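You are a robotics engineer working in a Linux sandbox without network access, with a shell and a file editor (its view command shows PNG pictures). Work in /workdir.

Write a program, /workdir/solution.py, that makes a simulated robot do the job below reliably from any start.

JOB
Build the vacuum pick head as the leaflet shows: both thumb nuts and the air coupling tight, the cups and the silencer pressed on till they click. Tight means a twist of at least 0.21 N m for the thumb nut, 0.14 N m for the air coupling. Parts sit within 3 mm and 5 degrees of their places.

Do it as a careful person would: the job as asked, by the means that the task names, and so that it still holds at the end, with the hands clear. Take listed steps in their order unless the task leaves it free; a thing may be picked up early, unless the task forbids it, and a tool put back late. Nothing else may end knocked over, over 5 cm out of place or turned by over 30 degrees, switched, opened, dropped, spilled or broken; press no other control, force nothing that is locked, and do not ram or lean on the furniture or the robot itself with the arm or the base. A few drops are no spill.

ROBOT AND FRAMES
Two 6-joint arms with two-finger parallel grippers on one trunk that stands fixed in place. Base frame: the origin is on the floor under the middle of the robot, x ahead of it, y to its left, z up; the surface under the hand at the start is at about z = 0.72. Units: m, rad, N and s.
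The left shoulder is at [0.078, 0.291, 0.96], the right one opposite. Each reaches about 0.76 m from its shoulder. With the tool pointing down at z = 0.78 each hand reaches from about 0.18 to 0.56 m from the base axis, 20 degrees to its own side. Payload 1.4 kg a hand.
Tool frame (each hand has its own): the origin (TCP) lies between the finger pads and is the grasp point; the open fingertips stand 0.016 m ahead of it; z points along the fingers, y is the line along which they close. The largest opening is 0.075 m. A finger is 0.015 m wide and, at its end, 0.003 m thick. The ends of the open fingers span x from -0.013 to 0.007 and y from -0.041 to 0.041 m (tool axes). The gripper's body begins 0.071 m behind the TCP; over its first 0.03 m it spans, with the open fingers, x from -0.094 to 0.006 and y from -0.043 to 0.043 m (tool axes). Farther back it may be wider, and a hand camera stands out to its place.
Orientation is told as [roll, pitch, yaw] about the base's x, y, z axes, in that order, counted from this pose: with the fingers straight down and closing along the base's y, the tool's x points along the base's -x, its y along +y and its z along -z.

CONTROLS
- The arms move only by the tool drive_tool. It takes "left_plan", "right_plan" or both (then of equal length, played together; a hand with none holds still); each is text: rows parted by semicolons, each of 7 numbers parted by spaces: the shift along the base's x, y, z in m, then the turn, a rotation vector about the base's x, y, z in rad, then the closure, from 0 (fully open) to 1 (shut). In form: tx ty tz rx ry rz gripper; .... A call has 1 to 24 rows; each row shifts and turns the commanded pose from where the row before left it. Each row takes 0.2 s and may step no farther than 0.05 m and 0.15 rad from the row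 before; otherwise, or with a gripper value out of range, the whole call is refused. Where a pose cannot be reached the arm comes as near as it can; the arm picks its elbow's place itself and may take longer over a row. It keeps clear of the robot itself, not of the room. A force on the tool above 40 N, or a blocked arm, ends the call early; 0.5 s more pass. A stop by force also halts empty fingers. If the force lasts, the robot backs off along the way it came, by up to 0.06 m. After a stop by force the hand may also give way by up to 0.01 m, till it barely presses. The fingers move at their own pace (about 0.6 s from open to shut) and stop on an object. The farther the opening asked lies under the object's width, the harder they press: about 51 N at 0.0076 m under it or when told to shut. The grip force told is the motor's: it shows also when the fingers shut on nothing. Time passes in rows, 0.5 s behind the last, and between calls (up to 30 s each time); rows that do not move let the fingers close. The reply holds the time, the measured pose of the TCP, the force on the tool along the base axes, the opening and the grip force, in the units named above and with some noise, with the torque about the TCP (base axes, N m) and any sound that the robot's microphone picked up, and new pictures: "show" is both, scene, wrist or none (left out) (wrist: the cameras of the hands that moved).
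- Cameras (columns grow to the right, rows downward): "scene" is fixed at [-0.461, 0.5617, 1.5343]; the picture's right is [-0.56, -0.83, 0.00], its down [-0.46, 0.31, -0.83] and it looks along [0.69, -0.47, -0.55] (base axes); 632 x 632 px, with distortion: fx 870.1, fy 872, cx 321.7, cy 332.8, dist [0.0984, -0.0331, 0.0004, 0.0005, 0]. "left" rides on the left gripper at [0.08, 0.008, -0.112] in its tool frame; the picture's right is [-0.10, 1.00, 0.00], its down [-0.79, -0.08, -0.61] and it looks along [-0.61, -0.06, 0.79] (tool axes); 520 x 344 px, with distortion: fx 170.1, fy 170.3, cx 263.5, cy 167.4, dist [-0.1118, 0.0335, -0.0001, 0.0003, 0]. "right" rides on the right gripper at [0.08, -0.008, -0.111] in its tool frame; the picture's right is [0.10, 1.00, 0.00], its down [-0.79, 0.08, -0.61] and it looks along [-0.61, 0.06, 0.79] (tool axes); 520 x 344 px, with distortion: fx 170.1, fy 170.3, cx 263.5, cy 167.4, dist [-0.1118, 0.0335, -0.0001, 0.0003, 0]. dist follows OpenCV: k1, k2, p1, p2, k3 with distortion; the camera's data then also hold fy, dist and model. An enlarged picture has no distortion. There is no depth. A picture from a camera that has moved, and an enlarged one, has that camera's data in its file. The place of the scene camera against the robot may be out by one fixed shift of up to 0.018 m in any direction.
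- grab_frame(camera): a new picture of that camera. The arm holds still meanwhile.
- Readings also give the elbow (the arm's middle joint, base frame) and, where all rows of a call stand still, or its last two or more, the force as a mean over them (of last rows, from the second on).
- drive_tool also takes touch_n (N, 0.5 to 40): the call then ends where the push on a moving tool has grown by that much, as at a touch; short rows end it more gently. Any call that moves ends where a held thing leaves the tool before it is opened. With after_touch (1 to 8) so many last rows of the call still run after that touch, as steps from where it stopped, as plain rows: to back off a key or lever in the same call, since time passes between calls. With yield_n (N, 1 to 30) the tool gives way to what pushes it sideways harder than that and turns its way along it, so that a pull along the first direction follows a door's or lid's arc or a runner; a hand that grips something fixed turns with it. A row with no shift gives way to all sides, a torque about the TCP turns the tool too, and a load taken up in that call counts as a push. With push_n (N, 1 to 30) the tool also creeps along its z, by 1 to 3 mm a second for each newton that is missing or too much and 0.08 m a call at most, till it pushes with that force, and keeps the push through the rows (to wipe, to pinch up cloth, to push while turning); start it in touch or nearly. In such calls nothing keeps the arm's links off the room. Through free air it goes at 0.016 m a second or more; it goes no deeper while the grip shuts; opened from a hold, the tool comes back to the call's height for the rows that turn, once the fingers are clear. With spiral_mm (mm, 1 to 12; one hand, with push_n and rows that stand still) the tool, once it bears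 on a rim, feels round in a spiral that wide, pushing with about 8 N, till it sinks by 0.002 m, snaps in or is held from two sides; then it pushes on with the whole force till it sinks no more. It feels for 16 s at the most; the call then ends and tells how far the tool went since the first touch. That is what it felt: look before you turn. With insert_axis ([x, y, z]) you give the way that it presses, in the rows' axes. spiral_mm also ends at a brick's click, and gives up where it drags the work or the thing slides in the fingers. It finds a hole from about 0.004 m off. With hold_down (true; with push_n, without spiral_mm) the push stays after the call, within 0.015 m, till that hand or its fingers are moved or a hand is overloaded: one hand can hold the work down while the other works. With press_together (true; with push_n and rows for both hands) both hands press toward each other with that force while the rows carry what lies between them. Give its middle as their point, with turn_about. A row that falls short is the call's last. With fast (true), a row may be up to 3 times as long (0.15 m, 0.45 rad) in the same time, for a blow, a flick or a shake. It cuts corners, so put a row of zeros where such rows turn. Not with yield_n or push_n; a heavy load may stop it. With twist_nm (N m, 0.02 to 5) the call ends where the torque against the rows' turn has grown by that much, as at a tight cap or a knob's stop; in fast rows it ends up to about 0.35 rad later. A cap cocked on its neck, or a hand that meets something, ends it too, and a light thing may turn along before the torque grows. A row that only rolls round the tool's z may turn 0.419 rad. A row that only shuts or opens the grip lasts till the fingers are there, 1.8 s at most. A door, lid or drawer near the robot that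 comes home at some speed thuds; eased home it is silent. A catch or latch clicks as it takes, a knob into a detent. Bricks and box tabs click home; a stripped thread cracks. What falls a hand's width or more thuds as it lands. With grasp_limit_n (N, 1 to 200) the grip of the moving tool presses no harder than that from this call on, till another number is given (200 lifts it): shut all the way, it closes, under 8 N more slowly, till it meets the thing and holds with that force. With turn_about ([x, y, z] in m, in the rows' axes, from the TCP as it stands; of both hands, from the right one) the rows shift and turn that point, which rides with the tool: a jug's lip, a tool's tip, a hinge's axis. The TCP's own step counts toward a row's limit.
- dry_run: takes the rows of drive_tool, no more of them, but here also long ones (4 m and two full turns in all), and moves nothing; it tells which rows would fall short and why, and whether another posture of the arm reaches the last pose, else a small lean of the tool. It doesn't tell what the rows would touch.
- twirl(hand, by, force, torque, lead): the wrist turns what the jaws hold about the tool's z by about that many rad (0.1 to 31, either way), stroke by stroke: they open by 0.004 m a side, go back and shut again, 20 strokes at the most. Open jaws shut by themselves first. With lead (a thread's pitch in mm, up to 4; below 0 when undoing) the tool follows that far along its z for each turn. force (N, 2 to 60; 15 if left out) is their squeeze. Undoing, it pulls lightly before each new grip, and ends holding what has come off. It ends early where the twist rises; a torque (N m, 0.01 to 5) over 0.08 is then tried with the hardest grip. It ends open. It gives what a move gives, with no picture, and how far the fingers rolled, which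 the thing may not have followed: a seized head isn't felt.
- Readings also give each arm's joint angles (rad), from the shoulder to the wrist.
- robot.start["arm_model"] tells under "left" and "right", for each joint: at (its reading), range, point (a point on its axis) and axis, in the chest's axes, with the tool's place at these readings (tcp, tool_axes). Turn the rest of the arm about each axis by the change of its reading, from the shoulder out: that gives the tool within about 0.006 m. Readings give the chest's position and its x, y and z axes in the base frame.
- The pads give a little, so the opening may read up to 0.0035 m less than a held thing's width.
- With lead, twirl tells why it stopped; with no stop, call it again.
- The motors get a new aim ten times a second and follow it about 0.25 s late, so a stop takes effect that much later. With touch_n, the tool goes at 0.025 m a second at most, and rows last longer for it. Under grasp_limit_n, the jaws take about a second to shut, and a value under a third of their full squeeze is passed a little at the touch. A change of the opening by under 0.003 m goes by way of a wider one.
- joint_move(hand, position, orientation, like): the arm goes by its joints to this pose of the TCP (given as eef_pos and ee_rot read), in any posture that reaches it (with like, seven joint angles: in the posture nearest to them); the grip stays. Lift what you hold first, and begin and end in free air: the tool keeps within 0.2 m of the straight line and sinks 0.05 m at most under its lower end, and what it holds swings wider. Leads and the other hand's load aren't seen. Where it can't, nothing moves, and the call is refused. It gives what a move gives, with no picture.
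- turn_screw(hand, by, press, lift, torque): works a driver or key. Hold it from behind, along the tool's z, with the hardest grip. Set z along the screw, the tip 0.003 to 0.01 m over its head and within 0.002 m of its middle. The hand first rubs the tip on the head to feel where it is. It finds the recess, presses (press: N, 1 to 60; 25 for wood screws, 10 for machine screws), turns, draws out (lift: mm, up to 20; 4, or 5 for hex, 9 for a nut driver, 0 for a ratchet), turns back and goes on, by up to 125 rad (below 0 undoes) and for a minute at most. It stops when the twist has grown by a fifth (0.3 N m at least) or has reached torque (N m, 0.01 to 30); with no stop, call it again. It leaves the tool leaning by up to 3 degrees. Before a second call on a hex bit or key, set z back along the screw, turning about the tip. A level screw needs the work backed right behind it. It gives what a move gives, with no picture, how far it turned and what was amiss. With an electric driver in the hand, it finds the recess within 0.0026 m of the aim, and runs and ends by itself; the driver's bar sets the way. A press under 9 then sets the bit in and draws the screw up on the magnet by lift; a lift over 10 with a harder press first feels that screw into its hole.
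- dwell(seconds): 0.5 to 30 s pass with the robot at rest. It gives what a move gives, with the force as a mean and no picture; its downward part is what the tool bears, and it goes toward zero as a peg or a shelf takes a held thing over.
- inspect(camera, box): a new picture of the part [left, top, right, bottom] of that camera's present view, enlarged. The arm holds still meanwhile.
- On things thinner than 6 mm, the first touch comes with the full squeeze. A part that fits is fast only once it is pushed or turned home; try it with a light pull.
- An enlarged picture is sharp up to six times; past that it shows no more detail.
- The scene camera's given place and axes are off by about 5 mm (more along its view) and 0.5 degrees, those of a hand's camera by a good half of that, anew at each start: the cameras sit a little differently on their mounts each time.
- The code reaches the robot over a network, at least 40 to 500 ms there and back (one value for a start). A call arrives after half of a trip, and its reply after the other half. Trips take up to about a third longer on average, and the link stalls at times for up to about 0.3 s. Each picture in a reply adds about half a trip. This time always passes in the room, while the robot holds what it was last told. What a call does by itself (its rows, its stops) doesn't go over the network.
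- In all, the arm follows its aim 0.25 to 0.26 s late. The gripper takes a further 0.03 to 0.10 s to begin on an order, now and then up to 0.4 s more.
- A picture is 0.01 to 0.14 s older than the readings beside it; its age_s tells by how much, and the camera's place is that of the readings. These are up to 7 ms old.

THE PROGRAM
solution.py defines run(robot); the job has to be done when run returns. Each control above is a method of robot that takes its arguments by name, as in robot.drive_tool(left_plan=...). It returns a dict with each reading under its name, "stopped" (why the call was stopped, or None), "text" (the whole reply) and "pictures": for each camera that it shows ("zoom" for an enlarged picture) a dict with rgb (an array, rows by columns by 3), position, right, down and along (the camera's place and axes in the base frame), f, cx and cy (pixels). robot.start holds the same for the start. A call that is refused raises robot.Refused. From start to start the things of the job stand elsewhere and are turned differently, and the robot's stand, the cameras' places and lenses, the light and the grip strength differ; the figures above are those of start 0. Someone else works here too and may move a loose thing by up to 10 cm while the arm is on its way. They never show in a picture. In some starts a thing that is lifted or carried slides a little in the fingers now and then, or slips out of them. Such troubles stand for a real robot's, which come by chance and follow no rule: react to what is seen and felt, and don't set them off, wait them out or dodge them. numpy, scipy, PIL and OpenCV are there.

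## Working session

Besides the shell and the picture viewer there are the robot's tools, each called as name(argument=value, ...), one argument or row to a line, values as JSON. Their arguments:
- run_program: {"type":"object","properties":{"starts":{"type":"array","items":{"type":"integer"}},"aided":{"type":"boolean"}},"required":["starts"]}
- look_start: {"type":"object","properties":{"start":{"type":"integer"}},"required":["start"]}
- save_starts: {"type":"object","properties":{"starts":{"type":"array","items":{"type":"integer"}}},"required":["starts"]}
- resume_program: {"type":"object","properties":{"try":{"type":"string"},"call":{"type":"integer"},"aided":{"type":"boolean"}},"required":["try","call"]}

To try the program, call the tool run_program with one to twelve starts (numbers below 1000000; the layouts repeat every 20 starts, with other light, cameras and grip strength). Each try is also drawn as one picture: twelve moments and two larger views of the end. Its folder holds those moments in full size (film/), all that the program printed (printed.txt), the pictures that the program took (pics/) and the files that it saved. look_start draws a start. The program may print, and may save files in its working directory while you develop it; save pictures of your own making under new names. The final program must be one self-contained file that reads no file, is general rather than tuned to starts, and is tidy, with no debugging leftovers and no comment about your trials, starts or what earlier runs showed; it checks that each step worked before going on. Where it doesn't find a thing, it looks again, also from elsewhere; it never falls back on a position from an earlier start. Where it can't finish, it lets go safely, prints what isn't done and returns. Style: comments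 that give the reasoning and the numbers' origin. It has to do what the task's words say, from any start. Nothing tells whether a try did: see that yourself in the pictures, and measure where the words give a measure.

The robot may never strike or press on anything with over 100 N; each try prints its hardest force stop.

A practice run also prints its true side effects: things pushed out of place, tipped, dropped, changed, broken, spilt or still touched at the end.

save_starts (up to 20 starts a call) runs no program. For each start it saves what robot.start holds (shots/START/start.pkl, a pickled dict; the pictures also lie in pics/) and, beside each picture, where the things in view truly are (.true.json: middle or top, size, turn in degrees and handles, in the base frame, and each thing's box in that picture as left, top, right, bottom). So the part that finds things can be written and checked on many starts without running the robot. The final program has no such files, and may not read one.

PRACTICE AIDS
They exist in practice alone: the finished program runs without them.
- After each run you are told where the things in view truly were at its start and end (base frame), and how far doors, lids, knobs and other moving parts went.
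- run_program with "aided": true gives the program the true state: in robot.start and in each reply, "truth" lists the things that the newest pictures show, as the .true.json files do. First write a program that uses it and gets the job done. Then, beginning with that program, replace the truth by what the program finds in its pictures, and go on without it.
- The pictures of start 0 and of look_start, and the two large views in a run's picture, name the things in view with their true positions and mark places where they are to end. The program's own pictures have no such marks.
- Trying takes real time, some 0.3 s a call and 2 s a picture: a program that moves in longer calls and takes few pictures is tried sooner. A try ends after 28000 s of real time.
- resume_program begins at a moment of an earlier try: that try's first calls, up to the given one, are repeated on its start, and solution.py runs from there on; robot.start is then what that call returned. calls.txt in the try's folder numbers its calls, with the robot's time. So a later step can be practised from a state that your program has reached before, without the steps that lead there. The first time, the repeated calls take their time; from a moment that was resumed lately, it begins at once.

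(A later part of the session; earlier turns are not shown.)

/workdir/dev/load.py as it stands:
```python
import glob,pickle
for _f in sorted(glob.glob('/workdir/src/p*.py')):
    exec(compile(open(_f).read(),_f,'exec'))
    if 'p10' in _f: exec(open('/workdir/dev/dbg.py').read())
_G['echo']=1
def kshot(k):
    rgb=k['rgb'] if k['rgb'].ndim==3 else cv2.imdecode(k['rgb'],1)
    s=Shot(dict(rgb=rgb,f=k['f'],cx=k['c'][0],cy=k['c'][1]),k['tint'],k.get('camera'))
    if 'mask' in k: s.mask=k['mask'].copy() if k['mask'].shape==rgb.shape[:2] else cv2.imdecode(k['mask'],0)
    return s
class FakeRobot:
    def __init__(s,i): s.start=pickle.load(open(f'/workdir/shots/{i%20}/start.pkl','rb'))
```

```bash
cd /workdir && cat src/p45*
```

```text
# ---------------------------------------------------------------- what stands where

PAD = np.array([-1, 0, 7]) * MM  # the spot between the fingers, near their tips, that takes a part's axis
TIPS = np.array([(-5.3, 0, 15.3), (6, 0, 15.5)]) * MM
# Margins of the opening over a part's width: where it stands loose, and among the others on the manifold.
LOOSE_MARGIN, FITTED_MARGIN = 14 * MM, 8 * MM
MANIFOLD_BOXES = np.array([(0, 142, 20), (-46, 54, 26)]) * MM  # the bar and the block: middle's y, half sizes


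def block(frame, length, width, rounding, top):
    """An obstacle that rises from the table: a rectangle with rounded rim, by its half sizes."""
    return frame[0, 3], frame[1, 3], heading(frame[:3, 0]), length, width, rounding, top


# The robot's own platform, measured in the scene camera's pictures, with the margin that the arms keep.
PLATFORM = block(pose(), 0.16, 0.43, 0.015, 0.88)


def blocks_of(shape, frame):
    if shape is KEEPER:
        return [block(frame, *KEEPER.half_size, 0, frame[2, 3] + KEEPER.length)]
    if frame[2, 2] > 0.9:
        return [block(frame, 0, 0, radius, frame[2, 3] + height) for height, radius in zip(shape.heights, shape.radii)
                if radius > shape.radii[shape.heights > height].max(initial=0)]
    middle = carry(frame, UP * shape.length / 2)
    return [block(flat_pose(*middle, heading(frame[:3, 2])), max(shape.length / 2 - shape.radius / 2, 0), 0,
                  shape.radius, carry(frame, shape.hull)[:, 2].max())]


def beside(points, blocks):
    """For each obstacle and point, how far the point lies outside it as seen from above; and the tops."""
    x, y, yaw, length, width, rounding, top = np.array(blocks).T[..., None]
    dx, dy = points[:, 0] - x, points[:, 1] - y
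    along = np.abs(dx * np.cos(yaw) + dy * np.sin(yaw)) - length
    across = np.abs(dy * np.cos(yaw) - dx * np.sin(yaw)) - width
    outside = np.hypot(np.maximum(along, 0), np.maximum(across, 0)) + np.minimum(np.maximum(along, across), 0)
    return outside - rounding, top


def on_plan(image, points):
    """The values of a map of the plan under these points."""
    cells = ((points - PLAN[0, 0])[..., :2] / CELL).round().astype(int)
    return image[tuple(np.moveaxis(np.clip(cells, 0, np.array(image.shape) - 1), -1, 0))]


def resting(shape, spot, axes):
    """The frame with these axes at which a part has its middle over a spot and touches the spot's height."""
    hull = shape.hull @ axes.T
    return pose(spot - (*hull.mean(axis=0)[:2], hull[:, 2].min()), axes)


def grip_pose(thing, yaw, lean, floor=TABLE):
    """The tool's pose for taking a part, with the fingertips as low as the part or its floor allow."""
    axes = tool_axes(yaw, lean)
    dip = -((TIPS - PAD) @ axes[2]).min()
    if thing.shape is KEEPER:
        # The farther the arm has to lean, the nearer to its own end it takes the plate.
        spot = thing.frame[:3, 3] + UP * (KEEPER.grip_from + dip) - toward(yaw) * 2 * MM * lean / DEG
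    elif thing.stands:
        spot = carry(thing.frame, UP * (thing.shape.grip_from + dip))
    else:
        spot = thing.waist
        spot[2] = max(spot[2], floor + 1.5 * MM + dip)
    return pose(spot - axes @ PAD, axes)


class Bench:
    """The things of the job, as far as they have been seen."""

    def __init__(self, belief):
        self.belief = belief
        self.loose = []
        self.fitted = [Thing(STUD, pose((x * MM, 0, 0))) for x in STUDS]
        self.trays, self.keeper_rest = [], []  # their obstacles
        self.walls = np.full(PLAN.shape[:2], TABLE)  # the height of all that does not belong to the job
        self.inland = np.zeros(PLAN.shape[:2])  # the distance from the rim of the usable table

    def placed(self, thing):
        """A fitted part as it stands in the room."""
        return Thing(thing.shape, self.belief.manifold @ thing.frame)

    def surroundings(self, without=None):
        """The obstacles apart from the manifold and what is fitted to it."""
        return [PLATFORM] + self.trays + self.keeper_rest + [
            one for thing in self.loose if thing is not without for one in blocks_of(thing.shape, thing.frame)]

    def blocks(self, without=None):
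        manifold = self.belief.manifold
        body = [block(manifold @ pose((0, y, 0)), *size, 0, manifold[2, 3]) for y, *size in MANIFOLD_BOXES]
        return self.surroundings(without) + body + [
            one for thing in self.fitted if thing is not without for one in blocks_of(thing.shape, manifold @ thing.frame)]

    def floor(self, points):
        """The height of the flat thing under each point."""
        outside, top = beside(points.reshape(-1, 3), [one for one in self.blocks() if not one[5]])
        return np.where(outside < 0, top, TABLE).max(axis=0).reshape(points.shape[:-1])

    def clearance(self, points, blocks):
        """The least distance of the points from the obstacles and the table."""
        outside, top = beside(points, blocks)
        return min(np.maximum(outside, points[:, 2] - top).min(), (points[:, 2] - on_plan(self.walls, points)).min())

    def take_stock(self, survey, wanted):
        """Finds the trays, the usable table and the wanted loose parts in a survey."""
        self.loose, self.trays = [], []
        for _, tray in survey.plates(DARK, TRAY_TOP, TRAY_SIZE, 2):
            # The left tray has sockets, the right one short pegs, at a pitch of 50 mm.
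            radius, height = (10 * MM, 12 * MM) if tray[1, 3] > 0 else (3 * MM, 5 * MM)
            self.trays += [block(tray, *TRAY_SIZE, 0, TRAY_TOP)] + [
                block(tray @ pose((x * MM, y * MM, 0)), 0, 0, radius, TRAY_TOP + height)
                for x in (-75, -25, 25, 75) for y in (-25, 25)]
        if wanted[KEEPER]:
            finds = [survey.plates(RED, TABLE + top * MM, KEEPER.half_size, 1)[0] for top in (8, 24)]
            score, top = max(finds, key=lambda find: find[0])
            SAY("keeper", [round(float(f[0]), 2) for f in finds])  #DBG
            if score > 0.5:
                self.loose.append(Thing(KEEPER, shifted(top, -UP * KEEPER.length)))
                if not self.keeper_rest:  # a spine with two crossbars
                    self.keeper_rest = [block(top, 95 * MM, 8 * MM, 0, TABLE + 16 * MM)] + [
                        block(top @ pose((x * MM, 0, 0)), 8 * MM, 26 * MM, 0, TABLE + 24 * MM) for x in (-95, 95)]

        floor = self.floor(PLAN)
        table = np.uint8((survey.from_above(BARE, TABLE) > 0.5) | (floor > TABLE))
        table = cv2.morphologyEx(table, cv2.MORPH_CLOSE, np.ones((25, 25)))  # over the small parts
        self.inland = cv2.distanceTransform(table, cv2.DIST_L2, 3) * CELL
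        # What stands behind the table's front edge is taken to rise as steeply as the leaflet.
        foreign = np.uint8((table == 0) & (np.cumsum(table, axis=0) > 0))
        self.walls = TABLE + math.tan(65 * DEG) * cv2.distanceTransform(foreign, cv2.DIST_L2, 3) * CELL

        manifold = self.belief.manifold
        for thing in self.fitted:
            survey.hide(carry(manifold @ thing.frame, thing.shape.hull))
        turned = {shape: count for shape, count in wanted.items() if shape is not KEEPER}
        self.loose += survey.parts(turned, floor, table > 0)

    def stance(self, hand, pose_at, opening, without=None, yaws=None, least=0.03):
        """The best yaw for the tool, as (cost, yaw); the cost is infinite if there is none.

        pose_at(yaw) gives the tool's pose. Cheap is what leaves room round the hand, keeps the joints
        off their stops, also 45 mm higher up, and turns the wrist little.
        """
        blocks, points = self.blocks(without), hand_points(opening)
        bearing = hand.bearing(pose_at(0)[:3, 3])
        yaws = bearing + np.arange(-100, 101, 10) * DEG if yaws is None else yaws
        best = math.inf, None
        for yaw in sorted(yaws, key=lambda yaw: abs(wrap(yaw - bearing))):
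            cost = 0.3 * abs(wrap(yaw - bearing))
            if cost > best[0]:
                break
            target = pose_at(yaw)
            room = self.clearance(carry(target, points), blocks)
            cost += 2 * max(0, 1 - room / (5 * MM)) ** 2
            if room < -1 * MM or cost > best[0]:
                continue
            slack = hand.slack_at(shifted(target, 45 * MM * UP))
            if slack > least:
                slack = min(slack, hand.slack_at(target))
                cost += 4 * max(0, 0.15 - slack)
                if slack > least and cost < best[0]:
                    best = cost, yaw
        return best

    def gripping(self, hand, thing, lean, margin, yaws=None, without=None):
        """The stance in which a hand grips a thing with that lean."""
        floor = self.floor(thing.waist)
        return self.stance(hand, lambda yaw: grip_pose(thing, yaw, lean, floor), 2 * thing.shape.grip_radius + margin,
                           without or thing, yaws or thing.yaws())

    def free_spots(self, room):
        """Places on the bare table, well within its rim, with that much room round them."""
        spots = PLAN[::10, ::10].reshape(-1, 3) + UP * TABLE
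        return spots[(on_plan(self.inland, spots) > room + 0.02) & (beside(spots, self.blocks())[0].min(axis=0) > room)]

    def assembly_edges(self, shot, frame, without=None):
        """The edges of the manifold and the fitted parts that show if it lies at this frame."""
        eye, mask = inv(frame)[:3, 3], shot.mask
        covers = []
        for thing in self.fitted:
            covers.append(np.zeros_like(mask))
            points = carry(thing.frame, thing.shape.hull)
            points[:, 2] = np.maximum(points[:, 2], 0)
            shot.cover(covers[-1], carry(frame, points))
        standing = sum(cover for cover, thing in zip(covers, self.fitted) if thing.shape is not KEEPER)
        rows = [unmasked(shot, frame, MANIFOLD_EDGES, mask + sum(covers))]
        for cover, thing in zip(covers, self.fitted):
            if thing is without or thing.shape is STUD:
                continue
            edges = moved_edges(thing.frame, thing.shape.edges(carry(inv(thing.frame), eye)))
            if thing.shape is KEEPER:
                rows.append(unmasked(shot, frame, edges, mask + standing)[::2])
            else:
                rows.append(unmasked(shot, frame, above(edges, self.deck(thing)), mask + standing - cover))
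        return np.vstack(rows)

    def deck(self, thing):
        """The height on the manifold below which a fitted part is hidden."""
        covered = thing.frame[1, 3] > -20 * MM and any(other.shape is KEEPER for other in self.fitted)
        return 13 * MM if covered and thing.shape is not KEEPER else 1 * MM
```

```bash
cd /workdir && cat src/p50*
```

```text
# ---------------------------------------------------------------- what a hand does with one part

FULL_GRIP = 200  # as a limit on the grip force, this lifts the limit
# The search reaches (pixels) of a fit from a guess that is good to some millimetres, or to one.
WIDE, NARROW = (20, 14, 10, 7, 5, 3, 2, 2), (6, 4, 3, 2, 2)


class Place:
    """Where a part belongs on the manifold, in mm: its foot is first guided at entry and ends at seat."""

    def __init__(self, shape, x, y, entry, seat):
        self.shape, self.frame = shape, pose(np.array([x, y, seat]) * MM)
        self.depth = (entry - seat) * MM
        self.thing = None  # the part, once it is there
        self.done = False

    def __str__(self):
        return f"the {self.shape.name} at {self.frame[0, 3] / MM:+.0f} mm along the manifold"


def fit_part(shot, shape, guess, cov, reaches, start=None):
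    """Fits a part in a picture. The guess, the start and the result's place are frames of the room."""
    model = lambda frame: unmasked(shot, frame, shape.edges(inv(frame)[:3, 3]), shot.mask)
    seen = lambda frame: inv(shot.camera) @ frame
    fit = Fit(shot, seen(guess), cov, model, reaches, seen(guess if start is None else start))
    fit.place = shot.camera @ fit.frame
    return fit


def best_fit(fits):
    return max(fits, key=lambda fit: fit.share)


class Fitter:
    """Works with one hand at a time, while the other one is parked."""

    def __init__(self, robot):
        self.belief = Belief()
        self.bench = Bench(self.belief)
        self.hands = [Hand(robot, side, self.belief) for side in ("right", "left")]
        self.hand = self.hands[0]

    def use(self, hand):
        if hand is not self.hand:
            self.hand.park()
            self.hand = hand

    def nearer_hand(self, point):
        return min(self.hands, key=lambda hand: hand.distance(point))

    # ---- seeing

    def manifold_shot(self, margin, place=None):
        """A picture of the manifold, or of a place and the 13 cm of the bar next to it."""
        points = np.c_[MANIFOLD_OUTLINE, np.zeros(len(MANIFOLD_OUTLINE))] * MM
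        if place and place.shape is not KEEPER:
            middle = np.clip(place.frame[0, 3] / MM, -75, 75)
            points = np.vstack([np.array([(middle + x, y, 0) for x in (-65, 65) for y in (-20, 20)]) * MM,
                                carry(place.frame, place.shape.hull + UP * place.depth)])
        shot = self.hand.look(carry(self.belief.manifold, points), margin, 4)
        if self.hand.held:
            shot.hide(carry(self.hand.load, self.hand.held.shape.hull), 5)
        return shot

    def search_manifold(self, shot, span, yaws, cell):
        """The manifold's frame in the camera's, within that span and those yaws of where it is believed."""
        plane = inv(shot.camera) @ self.belief.manifold
        edges = self.bench.assembly_edges(shot, plane)
        if len(edges) < 50:
            return plane
        return search_plane(shot, plane, flattened(edges, inv(plane)[:3, 3]), span, yaws * DEG, cell)[1]

    def fit_manifold(self, shot, span=0.0, least=0.65, without=None):
        """Takes the manifold's place in a picture into the belief, if that least share of its edges is found."""
        start = inv(shot.camera) @ self.belief.manifold
        if span:
            start = self.search_manifold(shot, span, np.arange(-9, 10, 1.5), 1.5 * MM)
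        edges = self.bench.assembly_edges(shot, start, without)
        fit = self.hand.track_manifold(shot, lambda frame: edges, (8, 5, 3, 2, 2), start)
        SHOW("man", shot, [fit], span, fit.evidence[2] * U6, bad=fit.share < 0.78)  #DBG
        if fit.share < least or fit.hits < 60:
            return False
        self.belief.update(*fit.evidence)
        shot.camera = self.hand.camera
        return True

    def follow_manifold(self, shot, without=None):
        """The same for a manifold that may have been pushed a little."""
        if not self.fit_manifold(shot, without=without):
            self.belief.jostle_manifold(8, 3)
            if not self.fit_manifold(shot, 15 * MM, without=without):
                raise Missing("the manifold is not where it was")

    def see_load(self, cov=spread((0.5, 0.5, 0.3), 0.7)):
        """Finds how the part sits in the fingers, also after it has slid or swung between the pads."""
        hand, shape = self.hand, self.hand.held.shape
        shot = hand.look(carry(hand.load, shape.hull), 12 * MM)
        fit = fit_part(shot, shape, hand.load, cov, (10,) + NARROW)
        if fit.share < 0.75:
            slid = spread_about(hand.held.frame, pose(PAD), (4, 0.3, 4), (0.5, 10, 0.5))
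            other = best_fit([
                fit_part(shot, shape, hand.load, slid, WIDE, hand.pose @ swing @ hand.held.frame @ pose(UP * slide * MM))
                for swing in (pose(PAD, turn((0, angle * DEG, 0))) @ pose(-PAD) for angle in (0, -12, 12))
                for slide in (0, -5, -10)])
            if other.share > fit.share + 0.12:  # the freer fit always finds a little more
                fit = other
        SHOW("load", shot, [fit], shape.name, step_between(hand.load, fit.place) * U6, bad=fit.share < 0.75)  #DBG
        if fit.share < 0.5:
            raise Trouble(f"the {shape.name} is not seen properly in the {hand.side} hand")
        hand.hold(shape, inv(hand.pose) @ fit.place)

    def locate(self, thing, spins=(0,)):
        """Finds a loose part within 12 mm of its place, turned by one of the spins (degrees)."""
        shape = thing.shape
        shot = self.hand.look(thing.hull, 14 * MM, 5)
        eye = shot.camera[:3, 3]
        for other in self.bench.loose:
            if norm(other.waist - eye) < norm(thing.waist - eye) - 10 * MM:
                shot.hide(other.hull)
        middle, fits = thing.hull.mean(axis=0), []
        for spin in spins:
            start = guess = pose(middle, turn(UP * spin * DEG)) @ pose(-middle) @ thing.frame
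            if shape is not KEEPER:
                start = Survey([shot]).centred(shape, guess)
            # From one posture to the next the arm's own place is in doubt too.
            fits.append(fit_part(shot, shape, guess, thing.doubt + spread(0.7, 0.3), WIDE, start))
        fit = best_fit(fits)
        SHOW("part", shot, [fit], shape.name, gap(thing.frame, fit.place) * U6, bad=fit.share < 0.7 or not thing.stands)  #DBG
        if fit.share < 0.5:
            raise Missing(f"a {shape.name} is not where it was")
        thing.frame, thing.doubt = fit.place, fit.cov

    def height_over_seat(self, place):
        """How far a part stands over its seat, as the hand's camera now sees it."""
        self.belief.jostle_manifold(0.5, 0.2)
        shot = self.manifold_shot(5 * MM, place)
        self.follow_manifold(shot, place.thing)
        seat, eye = self.belief.manifold @ place.frame, shot.camera[:3, 3]
        for other in map(self.bench.placed, self.bench.fitted):
            if place.shape is KEEPER and other.shape is not KEEPER or (
                    other.shape is not KEEPER and norm((other.waist - eye)[:2]) < norm((seat[:3, 3] - eye)[:2]) - 10 * MM):
                shot.hide(other.hull[other.hull[:, 2] > self.belief.manifold[2, 3]])
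        deck = self.bench.deck(place) - place.frame[2, 3]
        model = lambda frame: unmasked(shot, frame, above(place.shape.edges(inv(frame)[:3, 3]), deck), shot.mask)
        guess = inv(shot.camera) @ seat
        fit = best_fit([Fit(shot, guess, spread((0.3, 0.3, 10), (1, 1, 0.3)), model, (10,) + NARROW, guess @ pose(UP * height))
                        for height in np.arange(0, place.depth + 2 * MM, 3 * MM)])
        SHOW("seat", shot, [fit], place.shape.name, step_between(guess, fit.frame) * U6, bad=fit.share < 0.7)  #DBG
        if fit.share < 0.5:
            raise Missing(f"{place} is not seen there")
        return step_between(guess, fit.frame)[2]

    # ---- taking and letting go

    def hover(self, thing, target, margin):
        """Goes to where the open fingertips are 14 mm over a part. Returns the height over the gripping pose."""
        rise = thing.hull[:, 2].max() - carry(target, TIPS)[:, 2].min() + 14 * MM
        self.hand.travel(shifted(target, UP * rise), opening=2 * thing.shape.grip_radius + margin)
        return rise

    def come_down(self, target, rise):
        self.hand.line_up(shifted(target, UP * (rise - 8 * MM)), 2.5 * MM)
        self.hand.correct(shifted(target, UP * 6 * MM), stride=12 * MM)
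        self.hand.line_up(target, 1.5 * MM, stride=4 * MM)

    def pick(self, thing, yaw, lean):
        hand, shape = self.hand, thing.shape
        floor = self.bench.floor(thing.waist)
        rise = self.hover(thing, grip_pose(thing, yaw, lean, floor), LOOSE_MARGIN)
        self.locate(thing)
        target = grip_pose(thing, thing.suited(yaw), lean, floor)
        self.come_down(target, rise)
        SAY("grip", gap(hand.pose, target)[:3] * 1e3)  #DBG
        hand.grip(0, grasp_limit_n=FULL_GRIP)
        self.bench.loose.remove(thing)
        frame = inv(hand.pose) @ thing.frame
        frame[:3, 3] -= carry(frame, UP * shape.waist) * (0, 1, 0)  # the jaws have centred it
        hand.hold(shape, frame)
        hand.correct(shifted(hand.pose, UP * 25 * MM), stride=8 * MM)
        hand.move(hand.eased(shifted(hand.pose, UP * 45 * MM)))
        self.see_load(spread((0.7, 0.7, 0.5), 1.5))

    def let_go(self, top, opening):
        """Opens without strain and rises till the fingertips are 15 mm over that height."""
        hand = self.hand
        hand.relax()
        hand.held = None
        hand.grip(opening)
        rise = top + 15 * MM - carry(hand.pose, TIPS)[:, 2].min()
        if rise > 0:
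            hand.move(shifted(hand.pose, UP * rise), stride=12 * MM)

    def set_down(self, frame):
        """Puts the held part on the table at this frame."""
        hand, shape = self.hand, self.hand.held.shape
        at = lambda height: hand.holding(shifted(frame, UP * height * MM))
        hand.travel(at(20))
        self.see_load()
        for height in (10, 4, -2):
            hand.correct(at(height), stride=4 * MM)
        hand.press(2)
        thing = Thing(shape, hand.load)
        SAY("set down", gap(frame, hand.load) * U6)  #DBG
        self.let_go(thing.hull[:, 2].max(), 2 * shape.radius + LOOSE_MARGIN)
        if thing.frame[2, 2] > math.cos(shape.sway + 5 * DEG):
            thing = Thing(shape, flat_pose(*thing.frame[:2, 3], TABLE, 0))
        self.bench.loose.append(thing)

    # ---- fitting

    def occupy(self, place, height):
        """Notes that a part is in its place, that high over its seat."""
        place.thing = Thing(place.shape, place.frame @ pose(UP * height))
        self.bench.fitted.append(place.thing)

    def insert(self, place, yaw):
        """Brings the held part to its place, and lets go of it when it is in as far as it goes without turning."""
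        hand, shape = self.hand, place.shape

        def entry(height=0):
            seat = Thing(shape, self.belief.manifold @ place.frame)
            return flat_pose(*(seat.frame[:3, 3] + UP * (place.depth + height * MM)), seat.suited(yaw))

        lift = 8 if shape is KEEPER else 0  # the stems' barbs stand that much over the shoulders that guide it
        hand.travel(hand.holding(entry(18 + lift)))
        for _ in range(3):
            self.see_load()
            self.follow_manifold(self.manifold_shot(5 * MM, place))
            far = norm(gap(hand.load, entry())[:2]) > 8 * MM
            hand.line_up(hand.holding(entry((18 if far else 10) + lift)), 2 * MM)
            if not far:
                break
        hand.heard = ""
        for height in (5 + lift, 2):
            hand.correct(hand.holding(entry(height)), stride=4 * MM)
        self.feel_in(entry(), 2.2 * MM if shape in TIGHT else 5 * MM if shape is KEEPER else 3.2 * MM)
        if shape not in TIGHT:
            self.push_home(place, shifted(entry(), -UP * place.depth))
        self.occupy(place, place.depth - 3 * MM if shape in TIGHT else 0)
        self.let_go(self.bench.placed(place.thing).hull[:, 2].max() + lift * 3 * MM, 2 * shape.grip_radius + FITTED_MARGIN)

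    def feel_in(self, entry, depth):
        """Lowers the held part with about 4 N until it is that deep under the entry.

        While it rests on the rim, friction holds it off the middle, so the command is moved farther
        and farther until it slides there and drops in. The holes forgive about 1 mm; if the middle
        was seen worse than that, spots on a ring round it are tried.
        """
        hand = self.hand
        ring = [1.5 * MM * toward(angle * DEG) for angle in range(0, 420, 60) for _ in range(2)]
        offset, spin = np.zeros(3), 0
        trace = [gap(entry, hand.load) * U6]  #DBG
        for count, spot in enumerate([np.zeros(3)] * 5 + ring):
            if count:
                way = (spot + miss[:3]) * (1, 1, 0)
                offset += unit(way) * max(1.3 * norm(way), 1.2 * MM)
                offset *= min(1, 8 * MM / norm(offset))  # more would drag the manifold along
                spin += miss[5]
            aim = pose(entry[:3, 3] + offset - UP * (depth + 1.5 * MM), turn(UP * spin) @ entry[:3, :3])
            joints = hand.nearby(hand.holding(aim)) + hand.lead + hand.effort(min(count, 2), hand.load[:3, 3])
            hand.drive(hand.between(hand.command, joints, 2.5 * MM))
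            if count and 1.2 * MM < gap(hand.load, entry)[2] < depth:
                hand.press(min(3 + count, 8))  # it may be in already, and only rub on the wall
            miss = gap(hand.load, entry)
            trace.append(-miss * U6)  #DBG
            if miss[2] > depth:
                SAY("in", count, " ".join("(%.1f %.1f %.1f|%.1f)" % tuple(w[[0, 1, 2, 5]]) for w in trace))  #DBG
                return
        SAY("not in", " ".join("(%.1f %.1f %.1f|%.1f)" % tuple(w[[0, 1, 2, 5]]) for w in trace))  #DBG
        raise Trouble(f"the {hand.held.shape.name} does not go in")

    def push_home(self, place, seat):
        """Pushes ever harder until the part is down, and has clicked if it is one that clicks."""
        hand = self.hand
        hand.correct(hand.holding(shifted(seat, -UP * 3 * MM)), stride=5 * MM)
        for force in (4, 8, 14, 22):
            hand.press(force)
            SAY("pressed", force, gap(seat, hand.load) * U6, hand.heard)  #DBG
            if "snap" in hand.heard if place.shape in CLICKING else gap(seat, hand.load)[2] < 2 * MM:
                return
        if gap(seat, hand.load)[2] > 2 * MM:
            raise Trouble(f"{place} does not go home")

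    def screw(self, place, lean, yaws):
        """Runs a part down its thread in strokes from the first of the yaws to the last, and tightens it.

        A light grip serves as a clutch: it slips at about 0.011 N m for each newton.
        """
        hand, shape, thing = self.hand, place.shape, place.thing
        opening = 2 * shape.grip_radius + FITTED_MARGIN + 2 * MM
        stroke = PITCH * (yaws[0] - yaws[1]) / (2 * math.pi)
        at = lambda yaw: grip_pose(self.bench.placed(thing), yaw, lean)
        aim = lambda yaw: shifted(at(yaw), offset)

        def swing(first, last, opening):
            path = [hand.command]
            for yaw in np.linspace(first, last, int(abs(last - first) / 0.3) + 2)[1:]:
                path.append(hand.reach(aim(yaw), path[-1]))
            path.append(path[-1])
            hand.play_rows(path, [opening] * len(path), fast=True, grasp_limit_n=14)
            offset[:] += 0.35 * gap(hand.pose, at(last))[:3]  # the shaking lets the arm sag
            return last

        yaw = middle = np.mean(yaws)
        rise = self.hover(self.bench.placed(thing), at(yaw), opening - 2 * shape.grip_radius)
        height = self.height_over_seat(place)
        thing.frame = place.frame @ pose(UP * height)
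        self.come_down(at(yaw), rise)
        offset = hand.linkage.forward(hand.joints)[1][:3] @ hand.lead
        while height > -6 * stroke:
            yaw = swing(swing(yaw, yaws[0], opening), yaws[1], 0)
            if hand.opening < 1.6 * shape.grip_radius:
                raise Missing(f"{place} is not between the fingers")
            height -= stroke
            thing.frame = place.frame @ pose(UP * max(height, 0))
            SAY("stroke", height * 1e3, hand.twist, gap(at(yaw), hand.pose) * U6, offset * 1e3, TRUE(shape, hand.pose))  #DBG
            if height < -stroke or height < 1.5 * MM and hand.twist > 0.11:
                tight, yaw = self.tighten(aim, swing(yaw, min(yaws[0], middle + 0.5), opening), yaws[1], TIGHT[shape])
                if tight:
                    thing.frame = place.frame
                    return self.let_go(self.bench.placed(thing).hull[:, 2].max(), opening)
        raise Trouble(f"{place} does not get tight")

    def tighten(self, aim, yaw, last, torque):
        """Turns on with the full grip until the twist is well over the torque. Returns the success and the yaw.

        On a free thread the twist reads up to 0.08 N m, and it scatters by 0.04, hence the means and margins.
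        The manifold only begins to turn along at 0.55 N m.
        """
        hand, twists = self.hand, [0, 0, 0.2]
        hand.grip(0, grasp_limit_n=FULL_GRIP)
        while yaw > last:
            yaw -= 0.03 if twists[-1] > 0.13 else 0.07
            hand.drive([hand.nearby(aim(yaw))], still=1)
            twists.append(hand.twist)
            SAY("tighten", hand.twist, (hand.command - hand.joints) * 1e3, TRUE(None, hand.pose))  #DBG
            if np.mean(twists[-3:]) > torque + 0.14:
                return True, yaw
        return np.mean(twists[-8:]) > torque + 0.09, yaw  # a weak grip slips before that

    def pull(self, stud, lean, yaw, way):
        """Drags the manifold by one of its studs."""
        hand = self.hand
        rise = self.hover(self.bench.placed(stud), grip_pose(self.bench.placed(stud), yaw, lean), LOOSE_MARGIN)
        self.follow_manifold(self.manifold_shot(5 * MM))
        target = grip_pose(self.bench.placed(stud), yaw, lean)
        self.come_down(target, rise)
        hand.grip(0, grasp_limit_n=FULL_GRIP)
        # The soft arm trails by about 12 mm under the manifold's friction.
        hand.drive(np.array(hand.route([shifted(target, way + unit(way) * 12 * MM)], 6 * MM)) + hand.lead, still=1)
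        # The bar turns about a point near its other stud.
        along, across, _ = gap(target, hand.pose)[:3] @ self.belief.manifold[:3, :3]
        self.belief.place_manifold(self.belief.manifold @ flat_pose(along, 0.45 * across, 0, 0.55 * across / stud.frame[0, 3]), 8, 3)
        SAY("pulled", way * 1e3, gap(target, hand.pose) * U6)  #DBG
        self.let_go(self.bench.placed(stud).hull[:, 2].max(), 2 * STUD.grip_radius + LOOSE_MARGIN)
        self.follow_manifold(self.manifold_shot(15 * MM))
```

```bash
cd /workdir && cat src/p55* src/p60*; cat dev/dbg.py dev/data.py build.py dev/ed.py
```

```text
# ---------------------------------------------------------------- the job

LEANS = np.arange(0, 41, 8) * DEG  # a lean gains about 4 mm of reach for each degree
EASY_REACH = 0.555  # m from an arm's axis, at which a place needs about 24 degrees of lean
# A lying part is taken with the tool leant toward its foot, as far as the table lets the camera down.
# Leant back by the rest of a right angle, the tool then holds it upright.
RAISING_LEANS = np.array([46, 40]) * DEG
SURVEY_SPOTS = {"left": [(0.37, 0.27), (0.58, 0.27), (0.37, 0)], "right": [(0.37, -0.27), (0.58, -0.27), (0.53, 0)]}
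SURVEY_BOX = [153, 10, 373, 156]  # the part of the view above the fingers


class Job(Fitter):
    """Decides what is done next, and by which hand."""

    def __init__(self, robot):
        super().__init__(robot)
        self.steps = [[Place(STEM, x, 0, 0, -20) for x in HOLES],  # in the leaflet's order
                      [Place(KEEPER, 0, 0, 26, 4)],
                      [Place(NUT, x, 0, 24, 12) for x in STUDS],
                      [Place(CUP, x, 0, 34, 26) for x in HOLES],
                      [Place(COUPLING, *AIR_IN, 0, -8)],
                      [Place(SILENCER, *EXHAUST, 0, -12)]]
        self.places = sum(self.steps, [])
        self.surveys = 0
        self.origin = None  # where the manifold was found

    def seat(self, place):
        """A part as it would stand in the room at that place."""
        return Thing(place.shape, self.belief.manifold @ place.frame)

    # ---- finding out where everything is

    def prepare(self):
        for hand in self.hands:
            hand.park()
        self.belief.place_manifold(flat_pose(0.5, 0, 0, 0), 50, 10)  # the middle of what the hands reach
        for hand in self.hands:
            self.use(hand)
            hand.calibrate_eye()
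            if hand is self.hands[0]:
                self.find_manifold()
            self.persist(self.calibrate_arm)
        self.survey()
        self.origin = self.belief.manifold

    def find_manifold(self):
        """Searches 17 cm round the manifold's believed place, from several sides if need be."""
        believed = self.belief.manifold
        for swing, tilt in ((0, 25), (35, 30), (-35, 30), (0, 45)):
            if self.hand.face(believed[:3, 3], swing, tilt, 0.34):
                shot = self.manifold_shot(0.1)
                found = self.search_manifold(shot, 0.17, np.arange(-180, 180, 5), 2.5 * MM)
                self.belief.place_manifold(shot.camera @ found, 50, 10)
                if self.fit_manifold(self.manifold_shot(0.04), 0.03, least=0.75):
                    return
                self.belief.place_manifold(believed, 50, 10)
        raise Trouble("the manifold is not found")

    def calibrate_arm(self):
        """Looks at the manifold from postures like those of the work, which shows how the joints are off."""
        hand, seen = self.hand, 0
        for along, swing, tilt, distance in ((0, 0, 25, 0.3), (0.07, 0, 30, 0.25), (0.07, 50, 25, 0.23),
                                             (0, -45, 40, 0.23), (-0.05, 10, 50, 0.23)):
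            manifold = self.belief.manifold
            point = manifold[:3, 3] + manifold[:3, 0] * np.sign(manifold[1, 0]) * hand.sign * along
            if hand.face(point, swing, tilt, distance):
                span = 0.015 if seen else 0.05
                seen += self.fit_manifold(self.manifold_shot(span + 0.01), span, least=0.75)
        if seen < 3:
            raise Trouble(f"the {hand.side} hand does not see the manifold")

    def survey(self):
        """Takes stock of the loose parts, each time from other sides."""
        swings = [(-40, 40), (-15, 60), (-60, 15)][self.surveys % 3]
        self.surveys += 1
        shots = []
        for hand in sorted(self.hands, key=lambda hand: hand is not self.hand):
            self.use(hand)
            for spot in SURVEY_SPOTS[hand.side]:
                shots += [hand.picture(SURVEY_BOX) for swing in swings if hand.face(np.r_[spot, TRAY_TOP], swing, 30, 0.36)]
                swings = swings[::-1]
        KEEP_SURVEY(self, shots)  #DBG
        wanted = {step[0].shape: sum(not place.thing for place in step) for step in self.steps}
        self.bench.take_stock(Survey(shots), wanted)
        for thing in [thing for thing in self.bench.loose if not thing.stands]:
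            self.examine(thing)
        STOCK(self); STATE(self, "survey")  #DBG

    def examine(self, thing):
        """Looks at a lying part from two sides, to tell its ends apart and to find its slope."""
        self.use(self.nearer_hand(thing.waist))
        spins = (0, -15, 15, 180, 165, 195)
        for swing in (-45, 45):
            try:
                if self.hand.face(thing.waist, swing, 30, 0.2):
                    self.locate(thing, spins)
                    spins = (0,)
            except Missing:
                continue
        if len(spins) > 1:
            self.bench.loose.remove(thing)

    # ---- planning

    def ways_to_take(self, place):
        """Yields (cost, hand, part, yaw, lean) for the ways to take a part for this place.

        Best is a grip that also suits the place. Otherwise the part will be set down and taken anew.
        """
        things = [thing for thing in self.bench.loose if thing.shape is place.shape]
        on_manifold = [thing for thing in things if self.bench.floor(thing.waist) > TABLE + 30 * MM]
        things = on_manifold or things  # those are in the way
        for hand in self.hands:
            for lean in LEANS:
                putting = self.bench.gripping(hand, self.seat(place), lean, FITTED_MARGIN)[0]
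                for thing in things:
                    cost, yaw = self.bench.gripping(hand, thing, lean, LOOSE_MARGIN)
                    cost += 2 * lean + 2 * hand.distance(thing.waist) + (min(putting, 10) if thing.stands else 30)
                    yield cost, hand, thing, yaw, lean
            for thing in things:
                for lean in () if thing.stands else RAISING_LEANS:
                    cost, yaw = self.bench.gripping(hand, thing, lean, LOOSE_MARGIN, thing.yaws()[:1])
                    yield cost + 20 - 2 * lean, hand, thing, yaw, lean

    def fetch(self, place):
        """Gets a part into a hand that can bring it to the place. Returns the tool's yaw for that."""
        for _ in range(4):
            if not self.hand.held:
                cost, hand, *way = min(self.ways_to_take(place), key=lambda way: way[0], default=(math.inf, None))
                if cost == math.inf:
                    raise Missing(f"no {place.shape.name} is found within reach")
                SAY("plan", str(place), hand.side, cost, way[0].waist, way[1] / DEG, way[2] / DEG)  #DBG
                self.use(hand)
                self.pick(*way)
            hand, seat = self.hand, self.seat(place)
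            yaws = seat.yaws() and [seat.suited(heading(hand.load[:3, 0]))]  # the long plate is not swung round
            _, yaw = self.bench.stance(hand, lambda yaw: hand.holding(flat_pose(*seat.frame[:3, 3], yaw)),
                                       2 * place.shape.grip_radius + FITTED_MARGIN, yaws=yaws, least=-0.02)
            if yaw is not None:
                return yaw
            self.lay_aside(self.nearer_hand(seat.waist))
        raise Trouble(f"no grip suits {place}")

    def lay_aside(self, taker):
        """Sets the held part down for that hand to take: upright if possible, else lying with its foot ahead."""
        hand, shape = self.hand, self.hand.held.shape
        spots = self.bench.free_spots(shape.radius + 20 * MM)
        spots = spots[np.minimum(hand.distance(spots), taker.distance(spots)) > 0.24]
        spots = spots[np.argsort(np.maximum(hand.distance(spots), taker.distance(spots)))][:60]
        opening = 2 * shape.radius + LOOSE_MARGIN
        for tilt in np.unique([0, shape.sway / 2, shape.sway]):
            for spot in spots:
                upright = lambda yaw: resting(shape, spot, leaning(yaw, tilt))
                cost, yaw = self.bench.stance(hand, lambda yaw: hand.holding(upright(yaw)), opening)
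                if cost < 2:
                    return self.set_down(upright(yaw))
        slope = math.atan2(hand.load[2, 0], hand.load[2, 2])
        for swing in (0, 35, -35, 70, -70):
            for spot in spots:
                yaw = hand.bearing(spot) + swing * DEG + math.pi * (slope > 0)
                thing = Thing(shape, resting(shape, spot, leaning(yaw, math.copysign(math.pi / 2, slope))))
                if (self.bench.stance(hand, lambda _: hand.holding(thing.frame), opening, yaws=[yaw])[1] is not None
                        and self.bench.gripping(hand, thing, RAISING_LEANS[0], LOOSE_MARGIN, thing.yaws()[:1])[0] < 2):
                    return self.set_down(thing.frame)
        raise Trouble(f"there is no place to set the {shape.name} down")

    def stroke_for(self, place):
        """The hand, the lean and the two yaws of the longest stroke that turns a part at its place."""
        seat, blocks = self.seat(place), self.bench.blocks(place.thing)
        points = hand_points(2 * place.shape.grip_radius + FITTED_MARGIN + 2 * MM)
        strokes = []
        for hand in self.hands:
            swings = np.arange(100, -101, -10)
            yaws = hand.bearing(seat.waist) + swings * DEG
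            for lean in LEANS:
                targets = [grip_pose(seat, yaw, lean) for yaw in yaws]
                room = [self.bench.clearance(carry(target, points), blocks) if hand.slack_at(target) > 0.06 else 0
                        for target in targets]
                for first in range(len(yaws)):
                    for last in range(first + 3, min(first + 15, len(yaws))):
                        least = min(room[first:last + 1])
                        if least > 0.5 * MM:
                            # Long, centred on the arm's direction, upright, and 3 mm clear of all else.
                            worth = (swings[first] - swings[last] - 0.1 * abs(swings[first] + swings[last])
                                     - 2 * lean / DEG - 15 * max(0, 3 - least / MM))
                            strokes.append((worth, hand, lean, yaws[[first, last]]))
        if not strokes:
            raise Trouble(f"no hand can turn {place}")
        return max(strokes, key=lambda stroke: stroke[0])[1:]

    # ---- working

    def work(self):
        self.prepare()
        self.persist(self.draw_near)
        for step in self.steps:
            # The farthest place first: it needs the most lean, which the nearest part allows best.
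            hand = min(self.hands, key=lambda hand: sum(
                hand.distance(thing.waist) for thing in self.bench.loose if thing.shape is step[0].shape))
            for place in sorted(step, key=lambda place: -hand.distance(self.seat(place).waist)):
                self.persist(lambda: self.fill(place), place)

    def persist(self, action, place=None):
        """Tries an action up to six times, and takes stock anew between the tries."""
        for attempt in range(6):
            try:
                if attempt:
                    self.recover(place)
                return action()
            except Trouble as trouble:
                print(f"Not yet: {trouble}.")
                SAY("TROUBLE", trouble); STATE(self, trouble)  #DBG
        raise Trouble("six tries in a row have failed")

    def draw_near(self):
        """Drags the manifold toward the arms if its places need much lean, by well under 5 cm and 30 degrees."""
        seats = np.array([place.frame[:3, 3] for place in self.places])
        blocks = self.bench.surroundings()

        def cost(shift, spin):
            frame = shifted(self.origin, (-shift, 0, 0)) @ flat_pose(0, 0, 0, spin)
            farthest = np.min([hand.distance(carry(frame, seats)) for hand in self.hands], axis=0).max()
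            blocked = beside(carry(frame, MANIFOLD_EDGES[:, :3]), blocks)[0].min() < 12 * MM
            return max(farthest, EASY_REACH) + 0.25 * shift + 0.02 * abs(spin) + blocked * (shift > 0), frame

        goal = min([cost(0, 0)] + [cost(shift * MM, spin * DEG) for shift in (24, 32, 40) for spin in range(-15, 16, 5)],
                   key=lambda choice: choice[0])[1]
        for _ in range(4):
            way_of = lambda stud: ((goal - self.belief.manifold) @ stud.frame)[:3, 3]
            stud = max(self.bench.fitted, key=lambda stud: norm(way_of(stud)))
            if norm(way_of(stud)) < 12 * MM:
                return
            stances = [(*self.bench.gripping(hand, self.bench.placed(stud), lean, LOOSE_MARGIN, without=stud), lean, hand)
                       for hand in self.hands for lean in LEANS]
            _, yaw, lean, hand = min(stances, key=lambda stance: stance[0] + 2 * stance[2])
            if yaw is None:
                return
            self.use(hand)
            self.pull(stud, lean, yaw, way_of(stud))

    def fill(self, place):
        if not place.thing:
            self.insert(place, self.fetch(place))
        if place.shape in TIGHT:
            hand, lean, yaws = self.stroke_for(place)
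            SAY("strokes", hand.side, lean / DEG, (yaws - hand.bearing(self.seat(place).waist)) / DEG)  #DBG
            self.use(hand)
            self.screw(place, lean, yaws)
        height = self.height_over_seat(place)
        if height > 2 * MM:
            raise Trouble(f"{place} stands {height / MM:.0f} mm too high")
        place.done = True
        DONE(self, place, height)  #DBG

    def back_off(self):
        """Takes the hand straight up out of whatever it was doing."""
        hand = self.hand
        hand.relax()
        if not hand.held:
            hand.grip(min(FULL_OPENING, hand.opening + FITTED_MARGIN))
        if hand.pose[2, 3] < TRAVEL_HEIGHT - 0.03:
            hand.move(hand.eased(shifted(hand.pose, UP * 45 * MM)), stride=12 * MM)

    def recover(self, place):
        """Finds out afresh how things stand."""
        self.back_off()
        self.find_manifold()
        if place and not self.hand.held and not self.review(place):
            self.survey()

    def review(self, place):
        """Whether a part is seen at this place. One that is not down there counts as loose again."""
        seat = self.seat(place)
        self.use(self.nearer_hand(seat.waist))
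        self.hand.face(seat.waist, 0, 45, 0.2)
        if place.thing:
            self.bench.fitted.remove(place.thing)
            place.thing = None
        try:
            height = self.height_over_seat(place)
        except Missing:
            return False
        if height < (place.depth - 2 * MM if place.shape in TIGHT else 2 * MM):
            self.occupy(place, height)
        else:
            self.bench.loose.append(Thing(place.shape, shifted(self.seat(place).frame, UP * height)))
        return True

    def leave(self):
        """Puts down what is still held, and takes the hands clear."""
        self.back_off()
        if self.hand.held:
            self.lay_aside(self.hand)
        self.hand.park()
def run(robot):
    job = Job(robot)
    START(job, robot)  #DBG
    for stage in (job.work, job.leave):
        try:
            stage()
        except (Trouble, robot.Refused) as trouble:
            print(f"Stopped: {trouble}.")
        except Exception: import traceback; print(traceback.format_exc()[-1500:])  #DBG
    left = [str(place) for place in job.places if not place.done]
    print("Not done: " + "; ".join(left) + "." if left else "The pick head is built.")
    SAVE()  #DBG
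import pickle as _pk, os as _os, time as _time
np.set_printoptions(suppress=True, precision=2, linewidth=200)
U6 = np.r_[[1e3] * 3, [1 / DEG] * 3]
_LOG = []; _SHOTS = []; _TRUTH = [None]; _CLOCK = [0.]; _TRACE = []; VERBOSE = [0]; _G = {}; _T0 = _time.process_time()
def _fmt(x): return '%.2f' % x if isinstance(x, (float, np.floating)) else np.array2string(x, precision=3 if np.abs(x).max() < .9 else 1) if isinstance(x, np.ndarray) else str(x)
def SAY(*a):
    _TRACE.append('[%d %.0fs] ' % (len(_LOG), _CLOCK[0]) + ' '.join(_fmt(x) for x in a))
    if _G.get('echo'): print(_TRACE[-1])
def LOG(arm, name, arguments, reply):
    r = {k: v for k, v in reply.items() if k not in ('pictures', 'text', 'truth')}
    if reply.get('truth'): _TRUTH[0] = reply['truth']
    _CLOCK[0] = reply.get('clock', _CLOCK[0])
    _LOG.append(dict(side=arm.side, name=name, args=arguments, reply=r, q=arm.joints.copy(), cmd=arm.command.copy(), mean=arm.belief.mean.copy()))
    t = [l for l in reply['text'].split('\n') if not l.startswith(('clock', 'left_', 'right_', 'chest', 'truth', 'left joints', 'right joints'))]
    if name != 'inspect' and (reply['stopped'] or t): SAY('REPLY', arm.side, reply['stopped'], ' | '.join(t)[:300])
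def SHOW(tag, shot, fits=(), *a, bad=False):
    SAY(tag, ' '.join('%d/%.2f' % (f.hits, f.share) for f in fits), *a, 'PIC' if bad else '')
    if tag in ('load', 'part', 'seat', 'man') and _G.get('keep', 1):
        KEEP(tag, what=a[0], rgb=cv2.imencode('.jpg', shot.rgb, [cv2.IMWRITE_JPEG_QUALITY, 95])[1], f=shot.focal, c=shot.centre, mask=cv2.imencode('.png', shot.mask)[1], tint=shot.tint, camera=shot.camera,
             frame=fits[0].frame, guess=fits[0].guess, prior=fits[0].prior, share=fits[0].share, fitted=[(t.shape.name, t.frame) for t in _G['job'].bench.fitted])
    if not (bad or VERBOSE[0]): return
    im = cv2.resize(shot.rgb, None, fx=2, fy=2, interpolation=cv2.INTER_CUBIC)
    c = cv2.findContours(shot.mask, cv2.RETR_LIST, cv2.CHAIN_APPROX_NONE)[0]
    cv2.drawContours(im, [x * 2 for x in c], -1, (255, 255, 0), 1)
    for f in fits:
        if hasattr(f, 'pixels'):
            for q, g in zip(f.pixels, f.good): cv2.circle(im, tuple(int(round(x)) for x in (q + .5) * 2 - .5), 1, (0, 255, 0) if g else (255, 0, 255), -1)
    name = 'v%04d_%s' % (len(_LOG), tag); cv2.putText(im, name, (5, 22), 0, .8, (255, 255, 255), 2)
    cv2.imwrite(name + '.jpg', im[..., ::-1], [cv2.IMWRITE_JPEG_QUALITY, 80])
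def KEEP(tag, **k): _SHOTS.append(dict(tag=tag, n=len(_LOG), **k))
def KEEP_SURVEY(job, shots):
    for s in shots: KEEP('survey%d' % job.surveys, rgb=cv2.imencode('.jpg', s.rgb, [cv2.IMWRITE_JPEG_QUALITY, 95])[1], f=s.focal, c=s.centre, mask=cv2.imencode('.png', s.mask)[1], tint=s.tint, camera=s.camera, mean=job.belief.mean.copy(), fitted=[(t.shape.name, t.frame) for t in job.bench.fitted])
def STOCK(job):
    L = job.bench.loose
    SAY('stock', ' '.join('%s:%d' % (n, sum(t.shape.name == n for t in L)) for n in ('stem', 'keeper', 'nut', 'cup', 'coupling', 'silencer')), 'least %.2f' % min([getattr(t, 'score', 1) for t in L] + [1]), 'lying', [(t.shape.name, t.waist.round(3), t.frame[:3, 2].round(2)) for t in L if not t.stands])
def TRUE(shape, frame, r=.03):
    return [t['centre'] + [t['yaw'], t['tilt']] for t in _TRUTH[0] or [] if (shape.name if shape else 'nut') in t['name'] and norm(np.array(t['centre'][:2]) - frame[:2, 3]) < r][:2]
def DONE(job, place, height):
    m = [t['centre'][:2] + [t['yaw']] for t in _TRUTH[0] or [] if 'manifold' in t['name']]
    SAY('DONE', str(place), height * 1e3, m)
def START(job, robot): _G['job'] = job
def SAVE():
    SAY('cpu', _time.process_time() - _T0)
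    open('trace.txt', 'w').write('\n'.join(_TRACE) + '\n')
    _pk.dump(_LOG, open('log.pkl', 'wb'))
    if _SHOTS: _pk.dump(_SHOTS, open('kept.pkl', 'wb'))
def STATE(job, why):
    th = lambda t: t and (t.shape.name, t.frame, t.doubt)
    b = job.bench
    KEEP('state', why=str(why), mean=job.belief.mean.copy(), cov=job.belief.cov.copy(), loose=[th(t) for t in b.loose], fitted=[th(t) for t in b.fitted], trays=b.trays, rest=b.keeper_rest,
         walls=b.walls.astype('f4'), inland=b.inland.astype('f4'), hand=job.hands.index(job.hand), hands=[(h.eye, h.joints, th(h.held)) for h in job.hands], places=[p.thing and b.fitted.index(p.thing) for p in job.places])
exec(open('/workdir/dev/load.py').read())
SHAPES={s.name:s for s in (STEM,CUP,NUT,COUPLING,SILENCER,KEEPER,STUD)}
def data(pattern,tags,what=None):
    out=[]
    for d in sorted(glob.glob('/workdir/runs/'+pattern)):
        for k in pickle.load(open(d+'/kept.pkl','rb')):
            if k['tag'] in tags and (what is None or k.get('what')==what): k['run']=d.split('/')[-1]; out.append(k)
    return out
def draw(shot,fits,text='',size=260,pad=25):
    px=np.vstack([f.pixels for f in fits]); lo=px.min(0)-pad; hi=px.max(0)+pad; s=size/(hi-lo).max(); c=(lo+hi)/2
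    M=np.array([[s,0,size/2-s*c[0]],[0,s,size/2-s*c[1]]]); im=cv2.warpAffine(shot.rgb,M,(size,size),flags=cv2.INTER_CUBIC)
    for f in fits:
        for q,g in zip(f.pixels,f.good): cv2.circle(im,tuple(int(round(x*8)) for x in M@np.r_[q,1]),6,(0,255,0) if g else (255,0,255),-1,cv2.LINE_AA,3)
    cv2.putText(im,text,(3,14),0,.45,(255,255,0),1); return im
def sheet(ims,cols):
    ims=ims+[0*ims[0]]*(-len(ims)%cols)
    cv2.imwrite('/workdir/view/o.jpg',np.vstack([np.hstack(ims[i:i+cols]) for i in range(0,len(ims),cols)])[...,::-1],[1,92])
def refit(k,shape,reaches=(10,6,4,3,2,2),shot=None,start=None):
    shot=shot or kshot(k)
    deck=-1 if k['tag']!='seat' else {'silencer':13,'coupling':9,'nut':1,'cup':-13,'stem':21,'keeper':-3}[shape.name]*MM
    model=lambda frame: unmasked(shot,frame,above(shape.edges(inv(frame)[:3,3]),deck),shot.mask)
    return shot,Fit(shot,k['guess'],k['prior'],model,reaches,k['frame'] if start is None else start)
def restore(k):
    J=Job(FakeRobot(int(k['run'].split('start')[1]))); B=J.bench
    def th(t):
        if not t: return None
        x=Thing(SHAPES[t[0]],t[1]); x.doubt=t[2]; return x
    J.belief.mean[:]=k['mean']; J.belief.cov[:]=k['cov']; B.loose=[th(t) for t in k['loose']]; B.fitted=[th(t) for t in k['fitted']]; B.trays=k['trays']; B.keeper_rest=k['rest']; B.walls=k['walls']; B.inland=k['inland']
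    for h,(e,q,held) in zip(J.hands,k['hands']): h.eye,h.joints,h.held=e,q,th(held)
    J.hand=J.hands[k['hand']]
    for p,i in zip(J.places,k['places']): p.thing=None if i is None else B.fitted[i]
    return J
def resurvey(run,n=1,wanted=None):
    D=data(run,('survey%d'%n,)); J=Job(FakeRobot(int(run.split('start')[1]))); J.belief.mean[:]=D[0]['mean']
    J.bench.fitted=[Thing(SHAPES[a],f) for a,f in D[0]['fitted']]
    w={s[0].shape:len(s)-sum(t.shape is s[0].shape for t in J.bench.fitted) for s in J.steps}
    J.sv=Survey([kshot(k) for k in D]); J.bench.take_stock(J.sv,wanted or w); return J
"""build.py [extra files] : development build; build.py final : the tidy file"""
import sys,glob,re,base64,zlib
final=sys.argv[1:]==['final']
parts=[open(f).read().strip('\n') for f in sorted(glob.glob('/workdir/src/p*.py'))]
parts=[p for p in parts if p]
if not final: parts[1:1]=[open('/workdir/dev/dbg.py').read()];parts+=[open(f).read() if f.endswith('.py') else '_BLOB=%r'%base64.b64encode(zlib.compress(open(f,'rb').read())) for f in sys.argv[1:]]
s='\n\n\n'.join(parts)+'\n'
if final: s=''.join(l for l in s.splitlines(True) if '#DBG' not in l)
open('/workdir/solution.py','w').write(s);compile(s,'solution.py','exec');print(len(s.splitlines()),'lines')
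def sub(f,a,b,n=1):
    import glob
    f=glob.glob('/workdir/src/%s*'%f)[0] if '/' not in f else f
    s=open(f).read(); assert s.count(a)>=1,(f,a); assert n!=1 or s.count(a)==1,('many',f,a); open(f,'w').write(s.replace(a,b))
def between(f,a,b,new):
    import glob
    f=glob.glob('/workdir/src/%s*'%f)[0] if '/' not in f else f
    s=open(f).read(); i=s.index(a); j=s.index(b,i) if b else len(s); open(f,'w').write(s[:i]+new+s[j:])
```

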